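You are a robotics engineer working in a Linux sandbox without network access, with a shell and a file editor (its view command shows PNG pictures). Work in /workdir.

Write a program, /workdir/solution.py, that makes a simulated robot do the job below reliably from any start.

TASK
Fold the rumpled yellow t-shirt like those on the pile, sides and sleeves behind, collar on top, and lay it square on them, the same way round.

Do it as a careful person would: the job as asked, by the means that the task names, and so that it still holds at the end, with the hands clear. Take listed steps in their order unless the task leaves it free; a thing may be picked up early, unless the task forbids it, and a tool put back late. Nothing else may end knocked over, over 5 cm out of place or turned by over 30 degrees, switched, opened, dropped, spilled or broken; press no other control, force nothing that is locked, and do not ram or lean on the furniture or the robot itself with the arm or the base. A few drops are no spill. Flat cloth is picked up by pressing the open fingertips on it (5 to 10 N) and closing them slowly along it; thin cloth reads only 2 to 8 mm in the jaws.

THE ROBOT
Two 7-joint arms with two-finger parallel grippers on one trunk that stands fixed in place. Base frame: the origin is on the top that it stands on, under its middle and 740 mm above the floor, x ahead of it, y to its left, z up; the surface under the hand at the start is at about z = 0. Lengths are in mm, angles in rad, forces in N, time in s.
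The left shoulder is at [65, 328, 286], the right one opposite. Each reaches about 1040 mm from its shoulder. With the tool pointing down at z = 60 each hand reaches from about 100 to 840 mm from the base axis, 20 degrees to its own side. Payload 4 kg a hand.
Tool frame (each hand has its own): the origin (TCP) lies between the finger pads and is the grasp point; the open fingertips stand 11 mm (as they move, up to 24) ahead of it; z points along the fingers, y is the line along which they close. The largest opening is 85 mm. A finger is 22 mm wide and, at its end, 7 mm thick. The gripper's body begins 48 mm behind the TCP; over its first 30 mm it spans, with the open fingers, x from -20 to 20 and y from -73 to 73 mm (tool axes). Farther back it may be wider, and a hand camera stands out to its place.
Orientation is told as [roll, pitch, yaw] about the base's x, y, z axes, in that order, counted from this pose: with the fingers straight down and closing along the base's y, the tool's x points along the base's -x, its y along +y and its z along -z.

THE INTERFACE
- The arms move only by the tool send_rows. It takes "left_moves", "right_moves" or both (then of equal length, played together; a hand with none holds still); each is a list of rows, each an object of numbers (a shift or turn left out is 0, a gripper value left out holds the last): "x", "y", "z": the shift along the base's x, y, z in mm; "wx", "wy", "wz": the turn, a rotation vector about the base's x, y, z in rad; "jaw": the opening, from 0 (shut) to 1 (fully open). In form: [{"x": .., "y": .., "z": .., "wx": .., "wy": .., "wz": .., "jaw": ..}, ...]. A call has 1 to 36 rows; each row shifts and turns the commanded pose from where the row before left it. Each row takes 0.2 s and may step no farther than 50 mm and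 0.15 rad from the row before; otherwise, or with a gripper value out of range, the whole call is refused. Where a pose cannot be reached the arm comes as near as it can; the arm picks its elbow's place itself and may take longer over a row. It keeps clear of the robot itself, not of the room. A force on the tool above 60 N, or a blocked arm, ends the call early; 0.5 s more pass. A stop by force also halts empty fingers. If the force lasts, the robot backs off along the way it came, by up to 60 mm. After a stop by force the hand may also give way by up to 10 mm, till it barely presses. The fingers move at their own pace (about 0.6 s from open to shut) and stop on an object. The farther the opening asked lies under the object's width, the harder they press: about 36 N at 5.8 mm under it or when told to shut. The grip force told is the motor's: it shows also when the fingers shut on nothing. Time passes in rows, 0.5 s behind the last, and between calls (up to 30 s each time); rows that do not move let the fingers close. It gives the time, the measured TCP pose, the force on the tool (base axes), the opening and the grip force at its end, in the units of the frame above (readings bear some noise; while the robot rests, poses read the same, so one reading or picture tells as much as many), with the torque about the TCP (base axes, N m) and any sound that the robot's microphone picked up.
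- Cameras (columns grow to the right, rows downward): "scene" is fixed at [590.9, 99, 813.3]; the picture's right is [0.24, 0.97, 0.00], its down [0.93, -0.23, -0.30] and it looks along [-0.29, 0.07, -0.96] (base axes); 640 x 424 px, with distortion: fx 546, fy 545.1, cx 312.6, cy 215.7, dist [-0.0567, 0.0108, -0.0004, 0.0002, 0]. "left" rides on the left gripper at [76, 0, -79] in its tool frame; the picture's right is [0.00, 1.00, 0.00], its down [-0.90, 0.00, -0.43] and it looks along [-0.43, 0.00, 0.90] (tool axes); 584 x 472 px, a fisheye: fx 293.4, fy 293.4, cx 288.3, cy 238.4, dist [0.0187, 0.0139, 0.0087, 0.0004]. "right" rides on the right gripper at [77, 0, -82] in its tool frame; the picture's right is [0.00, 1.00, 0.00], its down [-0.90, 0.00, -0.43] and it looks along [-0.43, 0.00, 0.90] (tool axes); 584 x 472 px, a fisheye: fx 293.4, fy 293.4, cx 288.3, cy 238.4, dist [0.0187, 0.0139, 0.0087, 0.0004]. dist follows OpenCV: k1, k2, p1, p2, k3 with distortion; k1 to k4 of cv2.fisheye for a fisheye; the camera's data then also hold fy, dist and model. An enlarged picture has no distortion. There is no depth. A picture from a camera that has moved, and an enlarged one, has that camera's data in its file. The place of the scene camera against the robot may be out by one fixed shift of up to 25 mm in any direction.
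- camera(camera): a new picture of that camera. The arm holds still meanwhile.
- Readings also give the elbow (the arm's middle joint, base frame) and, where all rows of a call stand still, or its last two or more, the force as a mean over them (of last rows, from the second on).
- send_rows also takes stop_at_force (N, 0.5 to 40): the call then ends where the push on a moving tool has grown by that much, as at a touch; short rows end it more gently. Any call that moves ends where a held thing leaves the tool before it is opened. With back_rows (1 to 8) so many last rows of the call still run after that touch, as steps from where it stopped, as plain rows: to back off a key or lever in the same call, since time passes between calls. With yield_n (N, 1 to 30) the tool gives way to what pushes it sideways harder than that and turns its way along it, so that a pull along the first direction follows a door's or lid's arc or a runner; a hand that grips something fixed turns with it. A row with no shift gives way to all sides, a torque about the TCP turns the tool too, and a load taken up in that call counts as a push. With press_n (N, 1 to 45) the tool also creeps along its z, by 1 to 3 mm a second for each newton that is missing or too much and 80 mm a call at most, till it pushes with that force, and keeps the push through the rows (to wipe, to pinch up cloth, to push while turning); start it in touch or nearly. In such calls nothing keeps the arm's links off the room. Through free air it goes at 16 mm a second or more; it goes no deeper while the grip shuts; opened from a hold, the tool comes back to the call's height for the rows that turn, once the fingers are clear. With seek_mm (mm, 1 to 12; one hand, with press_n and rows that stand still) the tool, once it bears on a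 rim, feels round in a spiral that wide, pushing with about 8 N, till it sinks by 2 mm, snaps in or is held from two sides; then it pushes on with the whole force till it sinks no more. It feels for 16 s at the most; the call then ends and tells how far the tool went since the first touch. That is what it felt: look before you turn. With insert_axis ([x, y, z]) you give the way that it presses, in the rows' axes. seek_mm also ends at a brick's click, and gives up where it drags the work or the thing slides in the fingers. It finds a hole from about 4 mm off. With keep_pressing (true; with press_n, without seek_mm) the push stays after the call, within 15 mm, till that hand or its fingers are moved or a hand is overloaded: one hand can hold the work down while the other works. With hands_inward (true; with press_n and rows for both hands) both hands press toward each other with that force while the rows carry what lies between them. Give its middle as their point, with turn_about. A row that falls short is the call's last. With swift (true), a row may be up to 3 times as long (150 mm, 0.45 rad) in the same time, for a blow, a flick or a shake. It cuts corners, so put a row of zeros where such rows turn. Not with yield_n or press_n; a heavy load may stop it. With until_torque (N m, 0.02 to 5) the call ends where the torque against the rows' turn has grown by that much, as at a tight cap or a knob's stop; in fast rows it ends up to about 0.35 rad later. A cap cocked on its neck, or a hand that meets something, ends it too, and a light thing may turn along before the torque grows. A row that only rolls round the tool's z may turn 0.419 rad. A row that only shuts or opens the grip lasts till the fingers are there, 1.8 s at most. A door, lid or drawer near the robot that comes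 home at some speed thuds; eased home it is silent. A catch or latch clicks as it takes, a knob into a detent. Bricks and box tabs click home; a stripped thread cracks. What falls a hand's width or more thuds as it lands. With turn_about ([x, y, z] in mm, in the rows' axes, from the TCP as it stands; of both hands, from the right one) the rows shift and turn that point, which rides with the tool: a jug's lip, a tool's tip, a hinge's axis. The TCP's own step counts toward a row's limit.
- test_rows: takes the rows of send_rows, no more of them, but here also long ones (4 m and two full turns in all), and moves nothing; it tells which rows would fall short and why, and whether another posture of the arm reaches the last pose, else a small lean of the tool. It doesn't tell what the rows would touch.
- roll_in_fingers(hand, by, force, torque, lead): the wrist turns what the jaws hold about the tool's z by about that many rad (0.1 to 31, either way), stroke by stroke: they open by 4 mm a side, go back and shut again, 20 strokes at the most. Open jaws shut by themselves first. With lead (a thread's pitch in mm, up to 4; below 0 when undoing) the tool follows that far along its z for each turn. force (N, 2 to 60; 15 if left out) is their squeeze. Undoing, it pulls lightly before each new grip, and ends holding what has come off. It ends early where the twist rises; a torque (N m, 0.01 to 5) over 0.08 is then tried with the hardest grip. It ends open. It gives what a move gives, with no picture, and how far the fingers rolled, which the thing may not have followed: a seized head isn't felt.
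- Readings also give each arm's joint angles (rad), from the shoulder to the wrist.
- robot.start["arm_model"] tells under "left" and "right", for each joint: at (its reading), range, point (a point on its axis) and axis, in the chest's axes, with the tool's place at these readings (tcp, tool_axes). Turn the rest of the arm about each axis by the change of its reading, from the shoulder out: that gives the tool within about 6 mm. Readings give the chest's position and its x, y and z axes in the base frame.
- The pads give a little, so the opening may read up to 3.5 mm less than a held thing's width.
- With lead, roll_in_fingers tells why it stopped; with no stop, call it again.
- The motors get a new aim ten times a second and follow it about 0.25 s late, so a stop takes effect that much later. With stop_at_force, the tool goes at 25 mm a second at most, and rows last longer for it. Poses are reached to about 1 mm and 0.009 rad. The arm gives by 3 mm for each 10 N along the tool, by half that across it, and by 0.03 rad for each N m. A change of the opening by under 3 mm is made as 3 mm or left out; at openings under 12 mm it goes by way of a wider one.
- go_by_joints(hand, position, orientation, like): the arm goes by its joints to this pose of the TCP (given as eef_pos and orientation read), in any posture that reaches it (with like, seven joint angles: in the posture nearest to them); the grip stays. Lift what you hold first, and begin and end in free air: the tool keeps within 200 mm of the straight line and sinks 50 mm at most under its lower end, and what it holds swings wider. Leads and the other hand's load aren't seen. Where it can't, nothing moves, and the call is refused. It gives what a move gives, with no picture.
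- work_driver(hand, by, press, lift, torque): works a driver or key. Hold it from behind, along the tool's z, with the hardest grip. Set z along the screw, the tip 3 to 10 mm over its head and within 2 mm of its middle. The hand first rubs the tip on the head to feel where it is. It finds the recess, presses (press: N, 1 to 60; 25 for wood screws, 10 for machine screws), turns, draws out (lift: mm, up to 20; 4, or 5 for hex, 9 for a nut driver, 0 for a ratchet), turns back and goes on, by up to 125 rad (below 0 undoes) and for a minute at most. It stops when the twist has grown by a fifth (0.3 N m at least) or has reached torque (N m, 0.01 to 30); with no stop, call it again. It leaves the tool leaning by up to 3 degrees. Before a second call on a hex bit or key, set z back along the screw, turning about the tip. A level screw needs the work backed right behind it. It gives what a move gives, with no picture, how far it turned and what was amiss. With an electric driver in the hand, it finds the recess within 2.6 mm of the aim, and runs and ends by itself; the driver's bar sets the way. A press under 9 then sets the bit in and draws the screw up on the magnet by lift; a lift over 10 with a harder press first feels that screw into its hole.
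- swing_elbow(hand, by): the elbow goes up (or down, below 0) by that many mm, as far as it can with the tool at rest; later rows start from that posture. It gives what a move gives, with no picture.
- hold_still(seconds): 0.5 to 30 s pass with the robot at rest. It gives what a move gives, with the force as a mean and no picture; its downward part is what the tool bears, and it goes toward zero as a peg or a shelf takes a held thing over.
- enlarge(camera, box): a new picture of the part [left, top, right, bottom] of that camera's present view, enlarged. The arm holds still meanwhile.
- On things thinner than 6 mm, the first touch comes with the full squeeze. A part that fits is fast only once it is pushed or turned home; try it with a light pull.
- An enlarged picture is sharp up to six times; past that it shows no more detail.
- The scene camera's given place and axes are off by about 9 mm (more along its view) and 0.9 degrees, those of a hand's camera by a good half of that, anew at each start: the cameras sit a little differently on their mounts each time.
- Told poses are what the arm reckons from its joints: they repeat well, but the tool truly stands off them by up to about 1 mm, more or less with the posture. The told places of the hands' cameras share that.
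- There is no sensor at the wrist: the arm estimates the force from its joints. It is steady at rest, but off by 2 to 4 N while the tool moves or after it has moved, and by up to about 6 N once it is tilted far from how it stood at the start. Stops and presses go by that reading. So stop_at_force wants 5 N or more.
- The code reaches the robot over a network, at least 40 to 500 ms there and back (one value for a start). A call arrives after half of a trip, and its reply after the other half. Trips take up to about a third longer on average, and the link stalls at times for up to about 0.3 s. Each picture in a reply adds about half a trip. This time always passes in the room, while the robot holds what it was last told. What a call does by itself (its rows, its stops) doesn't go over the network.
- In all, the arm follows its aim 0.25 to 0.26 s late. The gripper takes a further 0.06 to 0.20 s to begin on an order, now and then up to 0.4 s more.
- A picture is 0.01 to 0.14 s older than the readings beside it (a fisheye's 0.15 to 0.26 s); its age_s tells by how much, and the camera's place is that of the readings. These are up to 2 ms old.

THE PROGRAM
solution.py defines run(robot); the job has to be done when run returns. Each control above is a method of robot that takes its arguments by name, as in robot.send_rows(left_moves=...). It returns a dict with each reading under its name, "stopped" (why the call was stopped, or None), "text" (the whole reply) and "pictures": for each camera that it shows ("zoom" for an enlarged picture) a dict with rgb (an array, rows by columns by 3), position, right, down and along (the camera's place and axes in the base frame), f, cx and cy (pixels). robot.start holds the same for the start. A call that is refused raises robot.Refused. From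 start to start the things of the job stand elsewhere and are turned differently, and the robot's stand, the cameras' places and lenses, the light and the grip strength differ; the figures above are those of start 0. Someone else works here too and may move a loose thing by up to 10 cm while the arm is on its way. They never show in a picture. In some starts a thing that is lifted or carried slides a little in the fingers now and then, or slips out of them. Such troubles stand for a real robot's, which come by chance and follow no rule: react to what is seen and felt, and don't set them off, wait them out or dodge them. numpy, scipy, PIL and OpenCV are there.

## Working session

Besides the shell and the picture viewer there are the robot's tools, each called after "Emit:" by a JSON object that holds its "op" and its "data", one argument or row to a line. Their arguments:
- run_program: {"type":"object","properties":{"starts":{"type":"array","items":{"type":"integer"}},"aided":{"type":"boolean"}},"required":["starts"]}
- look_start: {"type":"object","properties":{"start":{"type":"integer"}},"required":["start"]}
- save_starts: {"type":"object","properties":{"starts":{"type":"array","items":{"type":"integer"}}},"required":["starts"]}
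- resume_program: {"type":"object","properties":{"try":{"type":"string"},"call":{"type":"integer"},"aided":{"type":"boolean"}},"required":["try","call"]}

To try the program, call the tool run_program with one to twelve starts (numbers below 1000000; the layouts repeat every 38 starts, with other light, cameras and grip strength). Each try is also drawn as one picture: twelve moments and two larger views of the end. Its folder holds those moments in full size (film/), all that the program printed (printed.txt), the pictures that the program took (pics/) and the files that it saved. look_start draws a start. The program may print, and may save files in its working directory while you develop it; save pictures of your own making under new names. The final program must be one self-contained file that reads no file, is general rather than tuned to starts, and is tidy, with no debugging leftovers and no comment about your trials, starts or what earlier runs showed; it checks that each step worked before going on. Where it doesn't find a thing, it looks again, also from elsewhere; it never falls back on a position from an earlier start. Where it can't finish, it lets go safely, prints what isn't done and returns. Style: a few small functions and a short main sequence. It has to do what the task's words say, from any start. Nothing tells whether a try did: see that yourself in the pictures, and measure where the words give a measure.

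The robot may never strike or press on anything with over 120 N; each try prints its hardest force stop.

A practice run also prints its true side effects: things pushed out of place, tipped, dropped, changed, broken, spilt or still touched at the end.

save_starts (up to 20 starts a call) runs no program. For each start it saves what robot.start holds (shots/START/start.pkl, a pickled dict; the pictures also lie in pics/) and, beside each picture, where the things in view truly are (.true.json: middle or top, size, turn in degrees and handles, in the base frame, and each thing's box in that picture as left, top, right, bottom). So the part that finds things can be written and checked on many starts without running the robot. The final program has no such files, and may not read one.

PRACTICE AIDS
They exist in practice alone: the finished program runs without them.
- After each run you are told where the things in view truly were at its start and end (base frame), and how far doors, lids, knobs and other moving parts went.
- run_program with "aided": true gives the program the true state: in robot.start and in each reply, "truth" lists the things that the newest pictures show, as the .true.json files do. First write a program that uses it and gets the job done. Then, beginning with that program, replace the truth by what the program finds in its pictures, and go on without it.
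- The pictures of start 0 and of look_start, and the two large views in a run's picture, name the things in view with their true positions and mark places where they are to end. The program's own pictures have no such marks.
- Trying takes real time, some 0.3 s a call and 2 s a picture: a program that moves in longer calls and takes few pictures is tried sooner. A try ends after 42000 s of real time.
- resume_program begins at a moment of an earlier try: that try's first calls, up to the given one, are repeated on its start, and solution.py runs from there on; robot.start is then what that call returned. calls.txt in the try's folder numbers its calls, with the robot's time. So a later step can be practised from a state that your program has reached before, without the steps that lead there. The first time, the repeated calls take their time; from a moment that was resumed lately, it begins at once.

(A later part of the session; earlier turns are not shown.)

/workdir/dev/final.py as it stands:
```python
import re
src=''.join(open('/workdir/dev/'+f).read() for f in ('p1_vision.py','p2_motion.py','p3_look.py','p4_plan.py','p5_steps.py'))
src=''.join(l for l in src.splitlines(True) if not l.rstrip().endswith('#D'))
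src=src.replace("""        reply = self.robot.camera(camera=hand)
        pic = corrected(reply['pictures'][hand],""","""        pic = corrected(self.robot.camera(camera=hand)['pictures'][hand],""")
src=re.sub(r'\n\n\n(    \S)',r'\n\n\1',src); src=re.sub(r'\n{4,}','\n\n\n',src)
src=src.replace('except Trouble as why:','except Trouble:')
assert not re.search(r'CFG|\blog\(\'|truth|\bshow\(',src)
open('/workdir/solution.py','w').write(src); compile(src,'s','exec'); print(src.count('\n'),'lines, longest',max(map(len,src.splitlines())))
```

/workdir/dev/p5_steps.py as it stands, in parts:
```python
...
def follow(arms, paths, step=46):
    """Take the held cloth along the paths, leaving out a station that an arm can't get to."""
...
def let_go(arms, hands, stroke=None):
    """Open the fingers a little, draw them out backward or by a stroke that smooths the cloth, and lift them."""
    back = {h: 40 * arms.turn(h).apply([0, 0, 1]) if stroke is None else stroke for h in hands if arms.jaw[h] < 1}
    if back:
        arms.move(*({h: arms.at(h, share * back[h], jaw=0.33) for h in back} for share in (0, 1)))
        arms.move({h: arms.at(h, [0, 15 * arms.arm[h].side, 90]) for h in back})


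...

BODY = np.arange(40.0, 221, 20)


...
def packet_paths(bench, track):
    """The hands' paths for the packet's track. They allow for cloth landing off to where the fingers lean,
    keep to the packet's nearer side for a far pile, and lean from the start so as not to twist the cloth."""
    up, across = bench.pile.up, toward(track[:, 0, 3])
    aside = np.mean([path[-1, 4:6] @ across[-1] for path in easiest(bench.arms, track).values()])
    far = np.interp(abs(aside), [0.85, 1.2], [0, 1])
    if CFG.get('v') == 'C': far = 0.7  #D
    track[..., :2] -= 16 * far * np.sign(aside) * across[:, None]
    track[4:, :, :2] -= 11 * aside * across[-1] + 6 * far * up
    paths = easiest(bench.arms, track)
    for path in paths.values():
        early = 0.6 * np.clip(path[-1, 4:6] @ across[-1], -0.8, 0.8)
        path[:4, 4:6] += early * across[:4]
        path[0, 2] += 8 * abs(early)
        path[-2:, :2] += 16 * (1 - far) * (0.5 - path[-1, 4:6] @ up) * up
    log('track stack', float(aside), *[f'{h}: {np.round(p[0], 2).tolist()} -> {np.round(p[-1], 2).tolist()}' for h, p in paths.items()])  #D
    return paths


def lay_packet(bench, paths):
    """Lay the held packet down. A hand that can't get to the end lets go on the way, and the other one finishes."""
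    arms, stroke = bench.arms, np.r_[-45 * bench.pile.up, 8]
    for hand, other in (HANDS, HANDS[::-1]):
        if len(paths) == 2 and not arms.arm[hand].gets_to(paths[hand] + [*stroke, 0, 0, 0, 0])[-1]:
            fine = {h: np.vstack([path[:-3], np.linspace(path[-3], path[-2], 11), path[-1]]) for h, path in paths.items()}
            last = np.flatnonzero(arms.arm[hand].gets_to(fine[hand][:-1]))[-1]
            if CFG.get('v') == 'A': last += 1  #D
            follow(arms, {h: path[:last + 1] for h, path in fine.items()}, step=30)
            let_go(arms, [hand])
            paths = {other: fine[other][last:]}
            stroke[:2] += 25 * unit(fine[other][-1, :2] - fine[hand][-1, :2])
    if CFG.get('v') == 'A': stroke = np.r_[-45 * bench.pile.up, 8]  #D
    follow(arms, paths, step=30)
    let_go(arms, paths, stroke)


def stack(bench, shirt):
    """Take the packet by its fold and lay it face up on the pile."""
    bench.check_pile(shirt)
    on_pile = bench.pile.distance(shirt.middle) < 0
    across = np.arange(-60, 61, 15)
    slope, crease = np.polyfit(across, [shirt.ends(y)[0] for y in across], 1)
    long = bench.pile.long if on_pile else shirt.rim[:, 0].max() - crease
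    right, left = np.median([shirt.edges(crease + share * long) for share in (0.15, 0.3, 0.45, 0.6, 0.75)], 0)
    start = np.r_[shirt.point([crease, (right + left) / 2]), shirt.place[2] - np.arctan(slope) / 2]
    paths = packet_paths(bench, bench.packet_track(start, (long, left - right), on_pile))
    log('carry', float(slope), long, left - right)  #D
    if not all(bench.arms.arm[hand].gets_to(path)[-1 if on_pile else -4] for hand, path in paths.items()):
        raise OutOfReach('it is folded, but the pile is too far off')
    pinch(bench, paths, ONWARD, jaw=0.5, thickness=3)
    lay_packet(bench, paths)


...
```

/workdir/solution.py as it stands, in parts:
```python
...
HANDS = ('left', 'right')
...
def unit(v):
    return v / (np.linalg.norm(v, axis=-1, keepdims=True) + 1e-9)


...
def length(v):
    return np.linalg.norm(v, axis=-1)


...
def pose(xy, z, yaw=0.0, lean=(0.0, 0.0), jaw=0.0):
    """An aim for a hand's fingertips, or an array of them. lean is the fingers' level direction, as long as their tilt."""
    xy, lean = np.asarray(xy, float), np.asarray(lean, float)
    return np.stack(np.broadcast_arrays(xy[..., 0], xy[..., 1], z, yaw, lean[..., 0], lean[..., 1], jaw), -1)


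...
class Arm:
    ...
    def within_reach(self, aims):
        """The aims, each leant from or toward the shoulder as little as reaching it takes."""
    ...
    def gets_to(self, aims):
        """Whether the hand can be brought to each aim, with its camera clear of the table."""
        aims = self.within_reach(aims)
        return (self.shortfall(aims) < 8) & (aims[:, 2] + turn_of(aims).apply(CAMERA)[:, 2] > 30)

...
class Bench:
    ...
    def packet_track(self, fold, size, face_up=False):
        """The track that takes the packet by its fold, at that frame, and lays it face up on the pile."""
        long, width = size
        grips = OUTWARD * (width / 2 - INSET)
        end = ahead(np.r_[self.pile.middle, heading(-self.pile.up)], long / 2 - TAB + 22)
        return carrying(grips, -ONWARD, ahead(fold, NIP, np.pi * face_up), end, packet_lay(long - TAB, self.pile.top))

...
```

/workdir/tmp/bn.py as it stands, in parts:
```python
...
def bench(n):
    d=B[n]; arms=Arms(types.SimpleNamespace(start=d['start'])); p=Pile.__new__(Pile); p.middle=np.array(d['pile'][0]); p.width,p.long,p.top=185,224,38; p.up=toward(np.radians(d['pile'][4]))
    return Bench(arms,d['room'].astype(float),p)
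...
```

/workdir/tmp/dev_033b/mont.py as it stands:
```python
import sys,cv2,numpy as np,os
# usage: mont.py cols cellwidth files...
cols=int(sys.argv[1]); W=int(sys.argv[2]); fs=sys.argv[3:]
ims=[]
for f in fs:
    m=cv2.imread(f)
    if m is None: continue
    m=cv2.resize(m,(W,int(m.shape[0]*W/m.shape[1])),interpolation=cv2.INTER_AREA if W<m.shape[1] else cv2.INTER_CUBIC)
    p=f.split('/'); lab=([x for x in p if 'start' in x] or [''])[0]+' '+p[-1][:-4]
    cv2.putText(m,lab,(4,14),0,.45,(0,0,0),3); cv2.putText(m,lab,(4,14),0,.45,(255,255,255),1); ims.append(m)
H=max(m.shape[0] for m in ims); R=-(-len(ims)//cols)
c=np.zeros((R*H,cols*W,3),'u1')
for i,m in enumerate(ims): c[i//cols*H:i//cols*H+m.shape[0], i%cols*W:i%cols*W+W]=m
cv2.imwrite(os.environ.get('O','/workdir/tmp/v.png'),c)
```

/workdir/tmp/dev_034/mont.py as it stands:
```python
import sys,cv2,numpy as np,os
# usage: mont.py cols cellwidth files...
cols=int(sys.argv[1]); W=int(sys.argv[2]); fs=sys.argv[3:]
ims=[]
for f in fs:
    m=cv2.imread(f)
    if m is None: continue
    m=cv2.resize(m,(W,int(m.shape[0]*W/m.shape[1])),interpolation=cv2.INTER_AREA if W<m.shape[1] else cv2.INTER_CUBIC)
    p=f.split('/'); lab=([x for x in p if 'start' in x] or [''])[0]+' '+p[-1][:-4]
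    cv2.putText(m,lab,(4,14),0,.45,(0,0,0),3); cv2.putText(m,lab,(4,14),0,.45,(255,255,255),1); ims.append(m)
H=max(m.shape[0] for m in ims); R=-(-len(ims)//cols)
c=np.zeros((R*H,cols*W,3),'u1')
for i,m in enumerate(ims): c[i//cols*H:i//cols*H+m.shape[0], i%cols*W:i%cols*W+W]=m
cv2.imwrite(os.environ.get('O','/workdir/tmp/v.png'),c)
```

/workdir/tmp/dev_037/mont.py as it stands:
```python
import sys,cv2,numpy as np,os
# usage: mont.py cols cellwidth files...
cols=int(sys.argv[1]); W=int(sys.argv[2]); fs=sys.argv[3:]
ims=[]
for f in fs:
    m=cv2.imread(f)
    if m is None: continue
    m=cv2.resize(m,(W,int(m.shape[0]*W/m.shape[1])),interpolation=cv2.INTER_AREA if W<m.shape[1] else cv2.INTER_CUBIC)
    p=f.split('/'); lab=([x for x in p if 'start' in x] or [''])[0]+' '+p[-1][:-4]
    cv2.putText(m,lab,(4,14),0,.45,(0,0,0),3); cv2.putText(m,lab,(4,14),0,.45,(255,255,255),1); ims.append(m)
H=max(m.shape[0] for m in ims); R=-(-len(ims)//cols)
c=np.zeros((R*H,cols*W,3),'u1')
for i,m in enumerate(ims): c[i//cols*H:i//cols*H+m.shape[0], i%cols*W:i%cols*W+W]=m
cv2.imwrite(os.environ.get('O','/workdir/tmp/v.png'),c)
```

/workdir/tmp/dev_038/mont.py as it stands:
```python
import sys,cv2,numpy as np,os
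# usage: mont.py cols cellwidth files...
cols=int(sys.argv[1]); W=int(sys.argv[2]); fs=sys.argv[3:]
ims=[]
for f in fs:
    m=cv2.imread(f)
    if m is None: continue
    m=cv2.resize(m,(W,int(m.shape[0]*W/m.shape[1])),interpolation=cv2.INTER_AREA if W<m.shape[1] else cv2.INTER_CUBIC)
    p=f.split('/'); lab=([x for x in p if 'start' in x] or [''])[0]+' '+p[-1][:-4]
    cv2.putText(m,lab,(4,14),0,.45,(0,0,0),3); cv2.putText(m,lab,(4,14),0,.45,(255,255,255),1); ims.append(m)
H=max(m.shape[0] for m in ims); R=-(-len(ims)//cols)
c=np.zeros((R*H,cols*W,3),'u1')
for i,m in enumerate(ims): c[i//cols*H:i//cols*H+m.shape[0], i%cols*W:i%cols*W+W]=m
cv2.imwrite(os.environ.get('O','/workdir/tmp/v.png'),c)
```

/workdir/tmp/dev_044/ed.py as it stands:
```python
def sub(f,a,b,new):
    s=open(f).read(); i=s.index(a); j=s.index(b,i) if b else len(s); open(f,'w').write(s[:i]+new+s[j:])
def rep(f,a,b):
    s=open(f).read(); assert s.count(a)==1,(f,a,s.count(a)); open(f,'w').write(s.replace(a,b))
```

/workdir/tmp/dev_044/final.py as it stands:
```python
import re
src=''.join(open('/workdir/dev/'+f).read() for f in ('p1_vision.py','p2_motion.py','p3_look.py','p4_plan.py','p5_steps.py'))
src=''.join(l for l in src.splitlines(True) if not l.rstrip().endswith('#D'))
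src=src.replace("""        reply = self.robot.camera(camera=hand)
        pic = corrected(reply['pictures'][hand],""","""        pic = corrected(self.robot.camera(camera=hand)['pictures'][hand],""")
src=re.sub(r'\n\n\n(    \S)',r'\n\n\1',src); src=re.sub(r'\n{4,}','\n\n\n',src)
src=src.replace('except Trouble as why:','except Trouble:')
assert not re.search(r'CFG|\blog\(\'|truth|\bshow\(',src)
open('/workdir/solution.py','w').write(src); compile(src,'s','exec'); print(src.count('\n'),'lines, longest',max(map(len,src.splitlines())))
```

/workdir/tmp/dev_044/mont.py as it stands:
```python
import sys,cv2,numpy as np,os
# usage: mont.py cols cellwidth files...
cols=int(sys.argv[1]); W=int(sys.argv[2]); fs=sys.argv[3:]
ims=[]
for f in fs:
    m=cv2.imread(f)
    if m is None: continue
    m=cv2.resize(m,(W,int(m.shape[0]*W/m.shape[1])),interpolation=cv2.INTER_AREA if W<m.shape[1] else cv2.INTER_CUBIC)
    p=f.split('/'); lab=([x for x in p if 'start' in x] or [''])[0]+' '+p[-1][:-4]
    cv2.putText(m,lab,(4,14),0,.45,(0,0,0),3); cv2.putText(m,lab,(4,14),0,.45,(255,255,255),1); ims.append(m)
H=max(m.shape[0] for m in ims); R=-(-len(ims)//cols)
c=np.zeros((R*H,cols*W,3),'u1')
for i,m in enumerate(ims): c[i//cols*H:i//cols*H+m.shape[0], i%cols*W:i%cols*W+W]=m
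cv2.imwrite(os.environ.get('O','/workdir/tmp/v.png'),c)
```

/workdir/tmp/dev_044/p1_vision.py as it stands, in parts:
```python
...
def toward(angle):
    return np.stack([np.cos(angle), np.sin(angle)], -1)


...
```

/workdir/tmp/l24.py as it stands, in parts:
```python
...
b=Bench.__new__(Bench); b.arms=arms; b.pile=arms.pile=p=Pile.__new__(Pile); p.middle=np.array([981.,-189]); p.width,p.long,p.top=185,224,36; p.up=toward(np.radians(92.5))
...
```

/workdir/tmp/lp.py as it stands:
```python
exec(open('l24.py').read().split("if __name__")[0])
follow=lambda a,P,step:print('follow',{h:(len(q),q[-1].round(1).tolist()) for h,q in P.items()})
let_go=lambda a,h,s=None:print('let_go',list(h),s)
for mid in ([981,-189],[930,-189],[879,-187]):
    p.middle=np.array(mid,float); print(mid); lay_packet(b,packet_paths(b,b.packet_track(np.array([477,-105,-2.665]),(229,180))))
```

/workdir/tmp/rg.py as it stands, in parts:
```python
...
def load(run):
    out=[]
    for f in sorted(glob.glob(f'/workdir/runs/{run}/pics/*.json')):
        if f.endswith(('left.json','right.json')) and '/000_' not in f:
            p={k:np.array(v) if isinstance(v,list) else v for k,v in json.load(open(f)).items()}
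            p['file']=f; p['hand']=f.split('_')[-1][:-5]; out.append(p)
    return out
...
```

```bash
cd /workdir/dev; cp ../tmp/dev_044/p5_steps.py .; python3 - <<'E'
from ed import *
f='p5_steps.py'
sub(f,"def lay_packet","def stack",'''def lay_packet(bench, paths):
    """Lay the held packet down. A hand that would lie too flat to stroke it lets go first, as far on as it gets."""
    arms, stroke = bench.arms, np.r_[-45 * bench.pile.up, 8]
    for hand, other in (HANDS, HANDS[::-1]):
        arm = arms.arm[hand]
        if length(arm.within_reach(paths[hand][-1] + pose(stroke[:2], stroke[2]))[4:6]) > MOST_TILT:
            fine = {h: np.vstack([path[:-3], np.linspace(path[-3], path[-2], 11), path[-1]]) for h, path in paths.items()}
            last = np.flatnonzero(arm.gets_to(fine[hand]))[-1]
            follow(arms, {h: path[:last + 1] for h, path in fine.items()}, step=30)
            let_go(arms, [hand])
            paths = {other: fine[other][last:]}
            stroke[:2] += 25 * unit(fine[other][-1, :2] - fine[hand][-1, :2])
            break
    follow(arms, paths, step=30)
    let_go(arms, paths, stroke)


''')
rep(f,"[0.85, 1.2]","[0.8, 1.1]")
rep(f,"BODY = np.arange(40.0, 221, 20)\n","BODY = np.arange(40.0, 221, 20)  # distances from the hem at which the shirt's sides are measured\nMOST_TILT = 1.17                 # of fingers that stroke over cloth without dragging it\n")
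E
cd ../tmp; cat > lp2.py <<'E'
exec(open('lp.py').read().split("for mid")[0])
for mid,w in (([981,-189],180),([879,-187],170),([879,-187],180),([879,-187],196),([872,-183],210)):
    p.middle=np.array(mid,float); print(mid,w); P=packet_paths(b,b.packet_track(np.array([477,-105,-2.665]),(229,w))); print(length(arms.arm['left'].within_reach(P['left'][-1]+pose(-45*p.up,8))[4:6])); lay_packet(b,P)
E
python3 lp2.py; cd ../dev; python3 final.py; cd ../tmp; python3 mock.py 0 2>&1 | tail -3; cd ../dev; python3 final.py; diff ../solution.py ../tmp/final_044.py; cp ../solution.py ../tmp/final_052.py; cp -r ../dev ../tmp/dev_052
```

```text
[981, -189] 180
1.4244026208148668
follow {'left': (14, [896.6, -240.0, 111.7, 0.0, 1.3, -0.3, 0.0]), 'right': (14, [1008.5, -235.1, 111.7, 3.2, 0.9, 0.7, 0.0])}
let_go ['left'] None
follow {'right': (5, [1010.8, -288.3, 60.0, 3.2, 0.9, 0.6, 0.0])}
let_go ['right'] [ 26.94 -43.87   8.  ]
[879, -187] 170
1.3980095014961362
follow {'left': (18, [818.0, -275.8, 60.0, 0.0, 1.1, -0.3, 0.0]), 'right': (18, [920.4, -282.6, 60.0, 3.2, 0.5, 0.6, 0.0])}
let_go ['left'] None
follow {'right': (1, [920.4, -282.6, 60.0, 3.2, 0.5, 0.6, 0.0])}
let_go ['right'] [ 26.91 -46.61   8.  ]
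[879, -187] 180
1.3259897924693163
follow {'left': (18, [813.6, -275.5, 60.0, 0.0, 1.1, -0.3, 0.0]), 'right': (18, [926.0, -282.2, 60.0, 3.2, 0.5, 0.6, 0.0])}
let_go ['left'] None
follow {'right': (1, [926.0, -282.2, 60.0, 3.2, 0.5, 0.6, 0.0])}
let_go ['right'] [ 26.92 -46.46   8.  ]
[879, -187] 196
1.2527671732313326
follow {'left': (18, [805.4, -276.2, 60.0, 0.0, 1.0, -0.3, 0.0]), 'right': (18, [933.8, -281.9, 60.0, 3.2, 0.6, 0.6, 0.0])}
let_go ['left'] None
follow {'right': (1, [933.8, -281.9, 60.0, 3.2, 0.6, 0.6, 0.0])}
let_go ['right'] [ 26.94 -46.07   8.  ]
[872, -183] 210
1.1578826160189537
follow {'left': (9, [794.1, -270.3, 60.0, 0.0, 1.0, -0.2, 0.0]), 'right': (9, [936.6, -276.9, 60.0, 3.2, 0.6, 0.6, 0.0])}
let_go ['left', 'right'] [  1.96 -44.96   8.  ]
1220 lines, longest 126
carry 0.0 222.34 184.43
end [-91.92, 91.92] [-108.89, 112.61] loose 0.0 fill 0.96
rows 4144
1220 lines, longest 126
987,988c987
< BODY = np.arange(40.0, 221, 20)  # distances from the hem at which the shirt's sides are measured
< MOST_TILT = 1.17                 # of fingers that stroke over cloth without dragging it
---
> BODY = np.arange(40.0, 221, 20)
1089c1088
<     far = np.interp(abs(aside), [0.8, 1.1], [0, 1])
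---
>     far = np.interp(abs(aside), [0.85, 1.2], [0, 1])
1102c1101
<     """Lay the held packet down. A hand that would lie too flat to stroke it lets go first, as far on as it gets."""
---
>     """Lay the held packet down. A hand that can't get to the end lets go on the way, and the other one finishes."""
1105,1106c1104
<         arm = arms.arm[hand]
<         if length(arm.within_reach(paths[hand][-1] + pose(stroke[:2], stroke[2]))[4:6]) > MOST_TILT:
---
>         if len(paths) == 2 and not arms.arm[hand].gets_to(paths[hand])[-1]:
1108c1106
<             last = np.flatnonzero(arm.gets_to(fine[hand]))[-1]
---
>             last = np.flatnonzero(arms.arm[hand].gets_to(fine[hand]))[-1]
1113d1110
<             break
```

Emit:
{"op": "run_program", "data": {
  "starts": [583,621,594,580,582,435,437,438,439,441,443,444]
}}

```text
start 583: the program ran to its end; ended at 392 s after 133 calls; force stops 0; side effects: none; picture: runs/052_start583/film.png
truly, at the start (base frame, mm): yellow t-shirt middle [541.0, -187.0, 32.0], its own corners (two of the hem, then the upper outer ends) [[511.0, -113.0, 1.0], [542.0, -179.0, 1.0], [463.0, -265.0, 1.0], [596.0, -110.0, 1.0]], the middle of its top edge [546.0, -273.0, 5.0], 21% lying open
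truly, at the end (base frame, mm): yellow t-shirt middle [883.0, -200.0, 54.0], its own corners (two of the hem, then the upper outer ends) [[806.0, -137.0, 55.0], [984.0, -141.0, 41.0], [971.0, -157.0, 53.0], [873.0, -166.0, 56.0]], the middle of its top edge [879.0, -70.0, 42.0], 33% lying open

start 621: the program ran to its end; ended at 313 s after 124 calls; force stops 0; side effects: none; picture: runs/052_start621/film.png
truly, at the start (base frame, mm): yellow t-shirt middle [541.0, -187.0, 32.0], its own corners (two of the hem, then the upper outer ends) [[511.0, -113.0, 1.0], [542.0, -179.0, 1.0], [463.0, -265.0, 1.0], [596.0, -110.0, 1.0]], the middle of its top edge [546.0, -273.0, 5.0], 21% lying open
truly, at the end (base frame, mm): yellow t-shirt middle [880.0, -201.0, 56.0], its own corners (two of the hem, then the upper outer ends) [[821.0, -133.0, 49.0], [946.0, -133.0, 50.0], [933.0, -189.0, 59.0], [833.0, -162.0, 61.0]], the middle of its top edge [886.0, -72.0, 42.0], 31% lying open

start 594: the program ran to its end; ended at 339 s after 130 calls; force stops 0; side effects: none; picture: runs/052_start594/film.png
truly, at the start (base frame, mm): yellow t-shirt middle [602.0, -162.0, 32.0], its own corners (two of the hem, then the upper outer ends) [[569.0, -90.0, 1.0], [603.0, -155.0, 1.0], [528.0, -244.0, 1.0], [654.0, -83.0, 1.0]], the middle of its top edge [611.0, -248.0, 5.0], 21% lying open
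truly, at the end (base frame, mm): yellow t-shirt middle [979.0, -205.0, 54.0], its own corners (two of the hem, then the upper outer ends) [[905.0, -152.0, 51.0], [1060.0, -149.0, 51.0], [1029.0, -149.0, 43.0], [927.0, -176.0, 48.0]], the middle of its top edge [965.0, -70.0, 40.0], 33% lying open

start 580: the program ran to its end; ended at 311 s after 122 calls; force stops 0; side effects: none; picture: runs/052_start580/film.png
truly, at the start (base frame, mm): yellow t-shirt middle [622.0, 6.0, 32.0], its own corners (two of the hem, then the upper outer ends) [[574.0, 69.0, 1.0], [621.0, 13.0, 1.0], [567.0, -90.0, 1.0], [655.0, 94.0, 1.0]], the middle of its top edge [649.0, -77.0, 5.0], 21% lying open
truly, at the end (base frame, mm): yellow t-shirt middle [838.0, 256.0, 55.0], its own corners (two of the hem, then the upper outer ends) [[760.0, 261.0, 45.0], [852.0, 359.0, 46.0], [851.0, 309.0, 51.0], [799.0, 283.0, 43.0]], the middle of its top edge [736.0, 339.0, 43.0], 33% lying open

start 582: the program ran to its end; ended at 293 s after 115 calls; force stops 0; side effects: none; picture: runs/052_start582/film.png
truly, at the start (base frame, mm): yellow t-shirt middle [568.0, -3.0, 32.0], its own corners (two of the hem, then the upper outer ends) [[507.0, 47.0, 1.0], [565.0, 4.0, 1.0], [537.0, -109.0, 1.0], [580.0, 91.0, 1.0]], the middle of its top edge [614.0, -76.0, 5.0], 20% lying open
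truly, at the end (base frame, mm): yellow t-shirt middle [841.0, 190.0, 55.0], its own corners (two of the hem, then the upper outer ends) [[739.0, 191.0, 48.0], [848.0, 256.0, 45.0], [841.0, 245.0, 54.0], [794.0, 187.0, 48.0]], the middle of its top edge [752.0, 293.0, 43.0], 32% lying open

start 435: the program ran to its end; ended at 330 s after 124 calls; force stops 0; side effects: none; picture: runs/052_start435/film.png
truly, at the start (base frame, mm): yellow t-shirt middle [461.0, -48.0, 32.0], its own corners (two of the hem, then the upper outer ends) [[387.0, -20.0, 1.0], [457.0, -42.0, 1.0], [466.0, -158.0, 1.0], [443.0, 45.0, 1.0]], the middle of its top edge [529.0, -103.0, 5.0], 21% lying open; folded green t-shirt middle [487.0, 377.0, 31.0], turned 91.0 degrees; folded blue t-shirt middle [476.0, 384.0, 10.0], turned 89.0 degrees
truly, at the end (base frame, mm): yellow t-shirt middle [497.0, 383.0, 56.0], its own corners (two of the hem, then the upper outer ends) [[431.0, 321.0, 53.0], [419.0, 444.0, 49.0], [451.0, 447.0, 67.0], [478.0, 349.0, 50.0]], the middle of its top edge [368.0, 375.0, 39.0], 31% lying open; folded green t-shirt middle [487.0, 377.0, 31.0], turned 91.0 degrees; folded blue t-shirt middle [476.0, 384.0, 10.0], turned 89.0 degrees

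start 437: the program ran to its end; ended at 377 s after 133 calls; force stops 0; side effects: none; picture: runs/052_start437/film.png
truly, at the start (base frame, mm): yellow t-shirt middle [552.0, 159.0, 32.0], its own corners (two of the hem, then the upper outer ends) [[501.0, 99.0, 1.0], [545.0, 156.0, 1.0], [658.0, 125.0, 1.0], [459.0, 173.0, 1.0]], the middle of its top edge [627.0, 203.0, 5.0], 20% lying open; folded green t-shirt middle [290.0, 399.0, 31.0], turned 136.0 degrees; folded blue t-shirt middle [277.0, 396.0, 10.0], turned 134.0 degrees
truly, at the end (base frame, mm): yellow t-shirt middle [304.0, 411.0, 56.0], its own corners (two of the hem, then the upper outer ends) [[282.0, 324.0, 51.0], [227.0, 390.0, 54.0], [248.0, 423.0, 60.0], [308.0, 383.0, 56.0]], the middle of its top edge [215.0, 323.0, 43.0], 29% lying open; folded green t-shirt middle [290.0, 399.0, 31.0], turned 136.0 degrees; folded blue t-shirt middle [277.0, 396.0, 10.0], turned 134.0 degrees

start 438: the program ran to its end; ended at 974 s after 360 calls; force stops 0; side effects: none; picture: runs/052_start438/film.png
truly, at the start (base frame, mm): yellow t-shirt middle [300.0, -59.0, 32.0], its own corners (two of the hem, then the upper outer ends) [[234.0, -15.0, 1.0], [297.0, -52.0, 1.0], [280.0, -167.0, 1.0], [302.0, 36.0, 1.0]], the middle of its top edge [354.0, -127.0, 5.0], 21% lying open; folded green t-shirt middle [540.0, 205.0, 31.0], turned 46.0 degrees; folded blue t-shirt middle [538.0, 218.0, 10.0], turned 44.0 degrees
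truly, at the end (base frame, mm): yellow t-shirt middle [546.0, 197.0, 55.0], its own corners (two of the hem, then the upper outer ends) [[444.0, 192.0, 54.0], [521.0, 276.0, 46.0], [539.0, 264.0, 57.0], [493.0, 222.0, 46.0]], the middle of its top edge [460.0, 284.0, 43.0], 30% lying open; folded green t-shirt middle [539.0, 205.0, 31.0], turned 46.0 degrees; folded blue t-shirt middle [538.0, 218.0, 10.0], turned 44.0 degrees

start 439: the program ran to its end; ended at 395 s after 132 calls; force stops 0; side effects: none; picture: runs/052_start439/film.png
truly, at the start (base frame, mm): yellow t-shirt middle [405.0, 216.0, 32.0], its own corners (two of the hem, then the upper outer ends) [[357.0, 279.0, 1.0], [405.0, 224.0, 1.0], [351.0, 120.0, 1.0], [438.0, 305.0, 1.0]], the middle of its top edge [434.0, 134.0, 5.0], 20% lying open; folded green t-shirt middle [681.0, 417.0, 31.0], turned 46.0 degrees; folded blue t-shirt middle [679.0, 430.0, 10.0], turned 44.0 degrees
truly, at the end (base frame, mm): yellow t-shirt middle [687.0, 413.0, 57.0], its own corners (two of the hem, then the upper outer ends) [[602.0, 429.0, 50.0], [705.0, 490.0, 43.0], [665.0, 442.0, 45.0], [661.0, 477.0, 55.0]], the middle of its top edge [606.0, 512.0, 32.0], 31% lying open

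start 441: the program ran to its end; ended at 347 s after 131 calls; force stops 0; side effects: none; picture: runs/052_start441/film.png
truly, at the start (base frame, mm): yellow t-shirt middle [334.0, 66.0, 32.0], its own corners (two of the hem, then the upper outer ends) [[256.0, 82.0, 1.0], [329.0, 71.0, 1.0], [357.0, -42.0, 1.0], [301.0, 155.0, 1.0]], the middle of its top edge [410.0, 23.0, 5.0], 21% lying open; folded green t-shirt middle [287.0, 377.0, 31.0], turned 91.0 degrees; folded blue t-shirt middle [276.0, 384.0, 10.0], turned 89.0 degrees
truly, at the end (base frame, mm): yellow t-shirt middle [303.0, 376.0, 55.0], its own corners (two of the hem, then the upper outer ends) [[240.0, 315.0, 54.0], [235.0, 428.0, 47.0], [230.0, 410.0, 44.0], [263.0, 363.0, 49.0]], the middle of its top edge [176.0, 373.0, 43.0], 30% lying open; folded green t-shirt middle [287.0, 377.0, 31.0], turned 91.0 degrees; folded blue t-shirt middle [276.0, 384.0, 10.0], turned 89.0 degrees

start 443: the program ran to its end; ended at 308 s after 121 calls; force stops 0; side effects: none; picture: runs/052_start443/film.png
truly, at the start (base frame, mm): yellow t-shirt middle [460.0, -14.0, 32.0], its own corners (two of the hem, then the upper outer ends) [[409.0, 47.0, 1.0], [459.0, -6.0, 1.0], [411.0, -113.0, 1.0], [489.0, 76.0, 1.0]], the middle of its top edge [493.0, -94.0, 5.0], 21% lying open; folded green t-shirt middle [681.0, 276.0, 31.0], turned 46.0 degrees; folded blue t-shirt middle [679.0, 289.0, 10.0], turned 44.0 degrees
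truly, at the end (base frame, mm): yellow t-shirt middle [688.0, 261.0, 53.0], its own corners (two of the hem, then the upper outer ends) [[590.0, 254.0, 53.0], [687.0, 367.0, 49.0], [695.0, 291.0, 51.0], [677.0, 310.0, 58.0]], the middle of its top edge [589.0, 345.0, 43.0], 32% lying open

start 444: the program ran to its end; ended at 372 s after 127 calls; force stops 0; side effects: none; picture: runs/052_start444/film.png
truly, at the start (base frame, mm): yellow t-shirt middle [336.0, 84.0, 32.0], its own corners (two of the hem, then the upper outer ends) [[258.0, 70.0, 1.0], [329.0, 87.0, 1.0], [397.0, -7.0, 1.0], [272.0, 154.0, 1.0]], the middle of its top edge [422.0, 73.0, 5.0], 21% lying open; folded green t-shirt middle [387.0, 377.0, 31.0], turned 91.0 degrees; folded blue t-shirt middle [376.0, 384.0, 10.0], turned 89.0 degrees
truly, at the end (base frame, mm): yellow t-shirt middle [402.0, 376.0, 56.0], its own corners (two of the hem, then the upper outer ends) [[330.0, 321.0, 47.0], [338.0, 413.0, 55.0], [358.0, 350.0, 48.0], [377.0, 342.0, 55.0]], the middle of its top edge [278.0, 383.0, 43.0], 29% lying open; folded green t-shirt middle [387.0, 377.0, 31.0], turned 91.0 degrees; folded blue t-shirt middle [376.0, 384.0, 10.0], turned 89.0 degrees
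```

```bash
cd /workdir/tmp; python3 judge.py 052; cat ../runs/052_*/printed.txt; ls ../runs/052_start438/ ../runs/052_start438/pics | head -30; ls
```

```text
../runs/052_start438/:
calls.txt
film
film.png
pics
printed.txt
solution.py

../runs/052_start438/pics:
000_left.json
000_left.png
000_right.json
000_right.png
000_scene.json
000_scene.png
006_left.json
006_left.png
007_right.json
007_right.png
010_left.json
010_left.png
011_right.json
011_right.png
014_left.json
014_left.png
017_left.json
017_left.png
019_right.json
019_right.png
022_right.json
as.py
benches.pkl
benches.py
bn.py
cal.py
col.py
crop.py
dev_009
dev_012
dev_014
dev_015
dev_022
dev_030
dev_031
dev_033b
dev_034
dev_037
dev_038
dev_044
dev_052
ends.py
ex.py
fill.py
final_038.py
final_044.py
final_052.py
geo.py
hems.pkl
hems.py
hems2.py
hems_l.py
iou.py
judge.py
l24.py
l24b.py
l24c.py
l38.py
l38b.py
lab.py
layouts.pkl
log.txt
lp.py
lp2.py
lv.py
ma.png
mb.png
mock.py
nk.py
opens.pkl
pair.py
plan.py
pr.py
px.py
rg.py
rg2.py
rg3.py
rv.sh
sh.npy
sh.py
stage.py
states.pkl
states.py
sun.py
sv.py
t1.py
to.py
tw.py
v.png
v1.png
v2.png
y_hang.pngmultiprocessing.pool.RemoteTraceback: 
"""
Traceback (most recent call last):
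  File "/workdir/tmp/judge.py", line 15, in one
    else: p.middle=np.array([{13:877.,24:977.}[s%38],-187]); p.up=M.toward(np.radians(91.))
                             ~~~~~~~~~~~~~~~~~^^^^^^
KeyError: 12
"""

The above exception was the direct cause of the following exception:

Traceback (most recent call last):
  File "/workdir/tmp/judge.py", line 26, in <module>
    with Pool(2) as pool: R=pool.map(one,runs)
                            ~~~~~~~~^^^^^^^^^^
KeyError: 12
```

View /workdir/tmp/v.png

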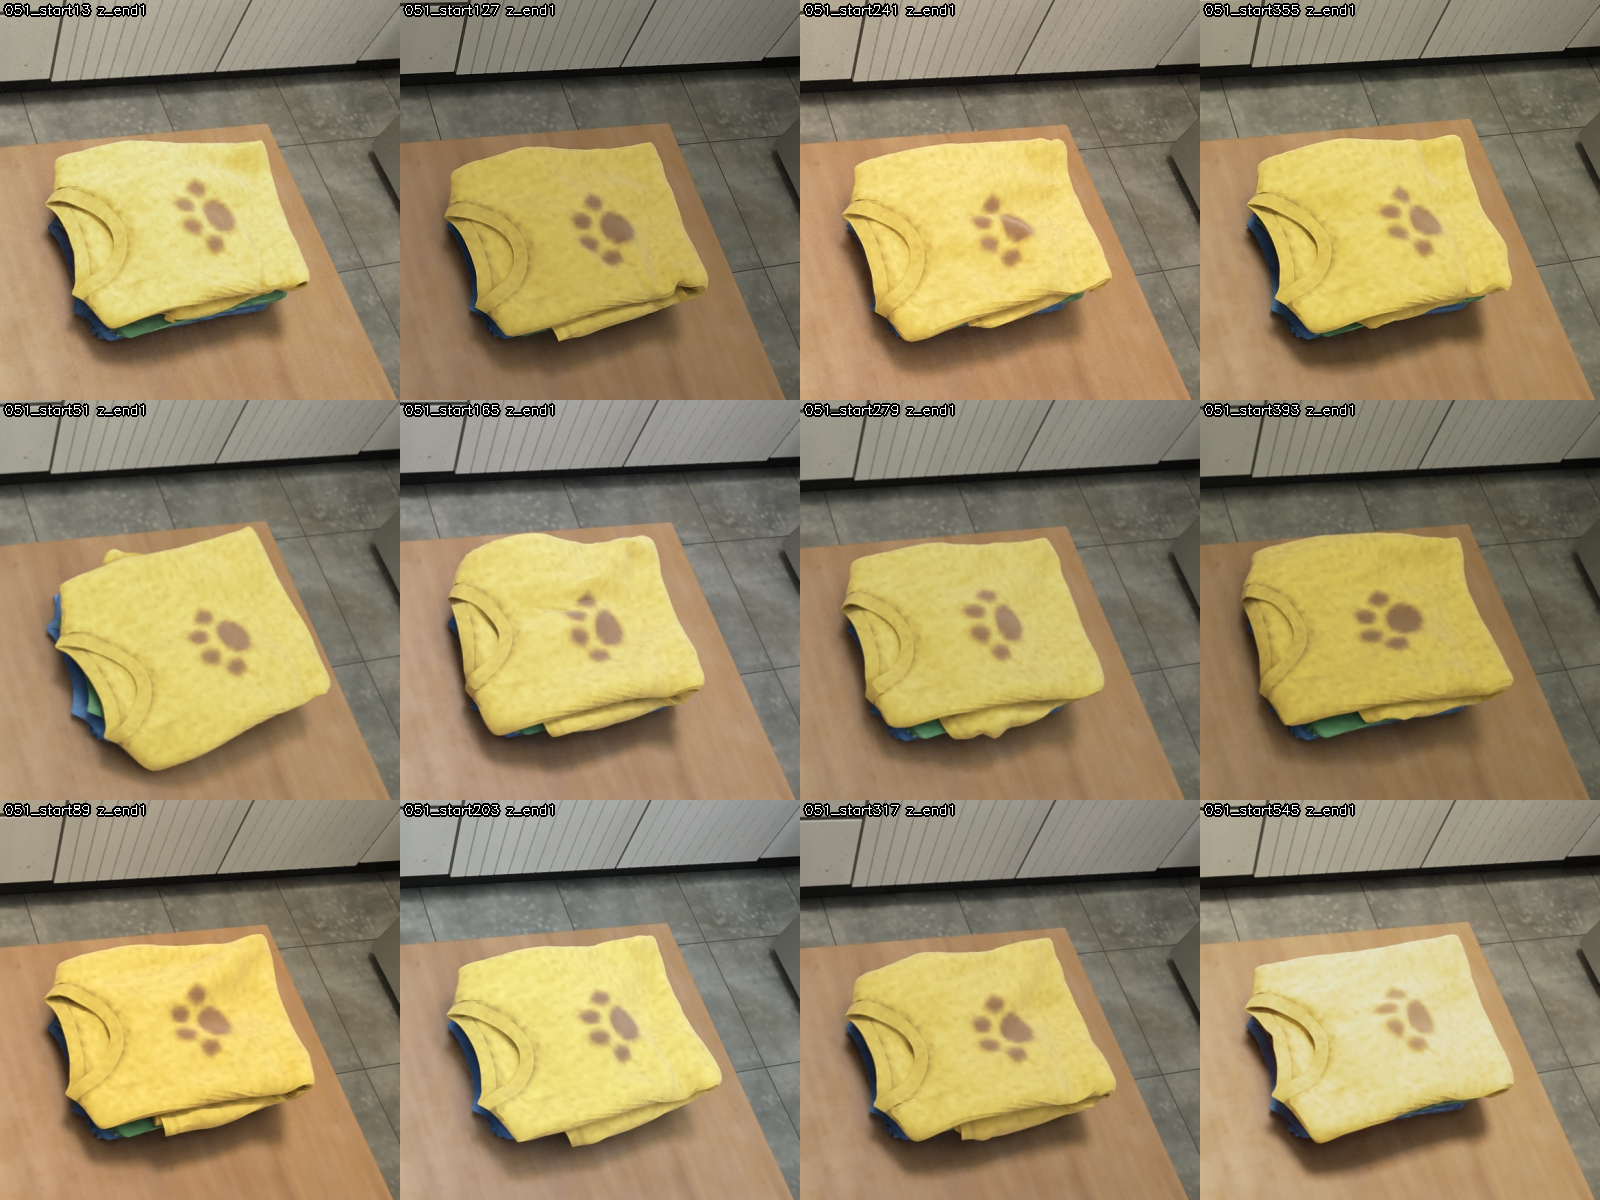

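View /workdir/runs/052_start438/film.png

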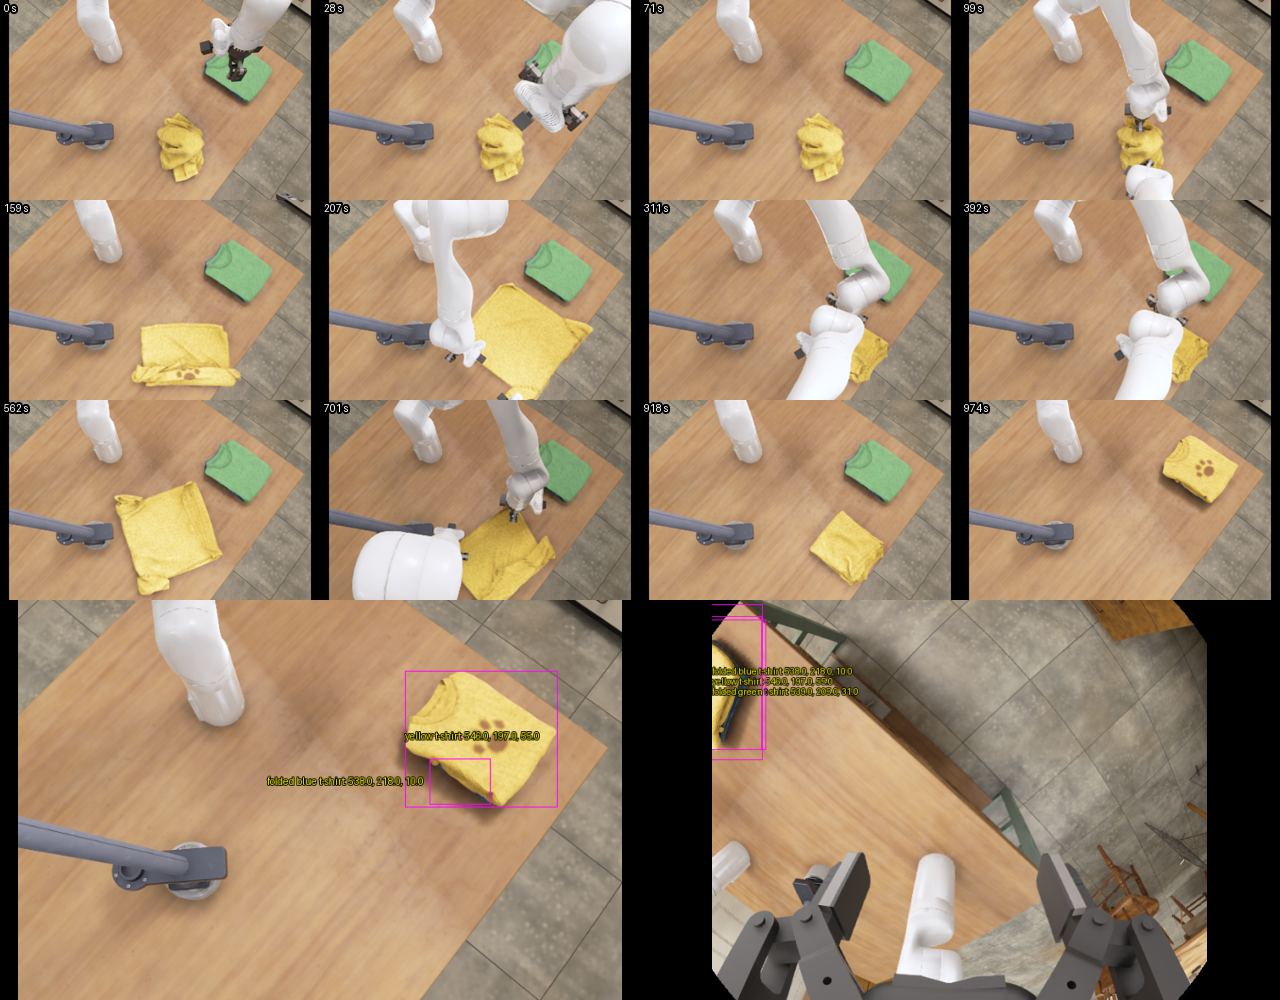

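```bash
cd /workdir/tmp; grep -h "TRUE.*green" ../runs/043_start430/log.txt ../runs/031_start50/log.txt ../runs/043_start428/log.txt ../runs/051_start13/log.txt ../runs/043_start480/log.txt | cut -c1-300 | head; python3 - <<'E'
import glob,json
for L in range(38):
    r=None
    for f in [f for n in range(L,1100,38) for f in glob.glob(f'/workdir/shots/{n}/pics/*.true.json')]:
        d=json.load(open(f))
        for t in (d if isinstance(d,list) else next(v for v in d.values() if isinstance(v,list))):
            if 'green' in t['name']: r=(t['centre'],f)
    if L in(3,10,12,13,22,24) or not r: print(L,r)
E
sed -n 95,175p ../runs/052_start438/calls.txt | cut -c1-200
```

```text
3 ([752.0, 205.0, 31.0], '/workdir/shots/1067/pics/000_left.true.json')
10 ([823.0, 276.0, 31.0], '/workdir/shots/314/pics/000_left.true.json')
12 None
13 None
22 ([752.0, 276.0, 31.0], '/workdir/shots/1048/pics/000_left.true.json')
24 None
95 238.8 s send_rows
96 242.7 s send_rows
97 244.7 s send_rows
98 247.0 s send_rows
99 248.8 s send_rows
100 252.3 s send_rows
101 254.7 s go_by_joints
102 257.0 s go_by_joints
103 259.5 s send_rows
104 259.7 s camera
105 260.0 s camera
106 267.9 s send_rows
107 269.2 s send_rows
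108 273.1 s send_rows
109 277.2 s send_rows
110 279.0 s send_rows
111 281.0 s send_rows
112 289.8 s send_rows
113 292.3 s go_by_joints
114 295.3 s go_by_joints
115 298.0 s send_rows
116 298.1 s camera
117 298.4 s camera
118 301.7 s send_rows
119 301.9 s camera
120 302.2 s camera
121 310.8 s send_rows
122 313.7 s send_rows
123 316.3 s send_rows
124 317.9 s send_rows
125 319.0 s send_rows
126 325.7 s send_rows
127 331.7 s go_by_joints
128 332.6 s go_by_joints
129 335.2 s send_rows
130 335.4 s camera
131 335.7 s camera
132 339.0 s send_rows
133 339.2 s camera
134 339.5 s camera
135 347.8 s send_rows
136 351.0 s send_rows
137 353.0 s send_rows
138 355.6 s send_rows
139 356.7 s send_rows
140 363.4 s send_rows
141 369.3 s go_by_joints
142 370.2 s go_by_joints
143 372.9 s send_rows
144 373.1 s camera
145 373.4 s camera
146 376.9 s send_rows
147 377.1 s camera
148 377.3 s camera
149 382.0 s send_rows
150 383.3 s go_by_joints
151 384.2 s go_by_joints
152 391.6 s send_rows
153 396.2 s send_rows
154 400.2 s send_rows
155 407.7 s send_rows
156 409.5 s send_rows
157 410.8 s send_rows
158 418.7 s send_rows
159 423.2 s go_by_joints
160 424.2 s go_by_joints
161 426.8 s send_rows
162 427.0 s camera
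163 427.3 s camera
164 431.0 s send_rows
165 431.2 s camera
166 431.4 s camera
167 436.0 s send_rows
168 437.6 s go_by_joints
169 438.9 s go_by_joints
170 446.8 s send_rows
171 448.1 s send_rows
172 457.5 s send_rows
173 464.6 s send_rows
174 467.4 s send_rows
175 469.3 s send_rows
```

```bash
cd /workdir/tmp; python3 - <<'E'
s=open('judge.py').read()
s=s.replace("    else: p.middle=","    elif s%38==12: p.middle=np.array([823.,205]); p.up=M.toward(np.radians(136.))\n    else: p.middle=")
open('judge.py','w').write(s)
E
python3 judge.py 052; cp v.png v1.png; cd ../runs/052_start438; ls film; python3 ../../dev/mont.py 3 560 $(ls film/* | sed -n '7p;8p') pics/116_left.png pics/117_right.png pics/131_right.png pics/163_right.png
```

```text
435 L17 size 185 x 224 | edges off: sides  -2  -6 fold  10 collar   4 | worst point outside   4 | loose  3
437 L19 size 180 x 231 | edges off: sides   7  -3 fold  -2 collar   0 | worst point outside   6 | loose  6
438 L20 size 178 x 217 | edges off: sides  10  -1 fold   6 collar  -6 | worst point outside   9 | loose  9
439 L21 size 180 x 216 | edges off: sides   6  -3 fold   8 collar  -5 | worst point outside   2 | loose  3
441 L23 size 173 x 229 | edges off: sides  11  -5 fold  -3 collar  -4 | worst point outside   5 | loose  6
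443 L25 size 189 x 226 | edges off: sides   8   9 fold  -1 collar  -4 | worst point outside  15 | loose  4
444 L26 size 176 x 230 | edges off: sides   7  -5 fold  -2 collar  -1 | worst point outside   4 | loose  4
580 L10 size 195 x 237 | edges off: sides   6  13 fold -11 collar  -3 | worst point outside  19 | loose  4
582 L12 size 194 x 244 | edges off: sides  -1   4 fold -15 collar   0 | worst point outside  17 | loose  3
583 L13 size 199 x 219 | edges off: sides  -4   6 fold   1 collar  -8 | worst point outside  10 | loose  7
594 L24 size 186 x 225 | edges off: sides   7   3 fold  -6 collar -10 | worst point outside  12 | loose  7
621 L13 size 186 x 223 | edges off: sides  -3  -5 fold   1 collar  -5 | worst point outside   8 | loose  7
00_0s.png
01_28s.png
02_71s.png
03_99s.png
04_159s.png
05_207s.png
06_311s.png
07_392s.png
08_562s.png
09_701s.png
10_918s.png
11_974s.png[ WARN:0@0.030] global loadsave.cpp:275 findDecoder imread_('pics/116_left.png'): can't open/read file: check file path/integrity
[ WARN:0@0.030] global loadsave.cpp:275 findDecoder imread_('pics/117_right.png'): can't open/read file: check file path/integrity
[ WARN:0@0.030] global loadsave.cpp:275 findDecoder imread_('pics/131_right.png'): can't open/read file: check file path/integrity
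[ WARN:0@0.030] global loadsave.cpp:275 findDecoder imread_('pics/163_right.png'): can't open/read file: check file path/integrity
```

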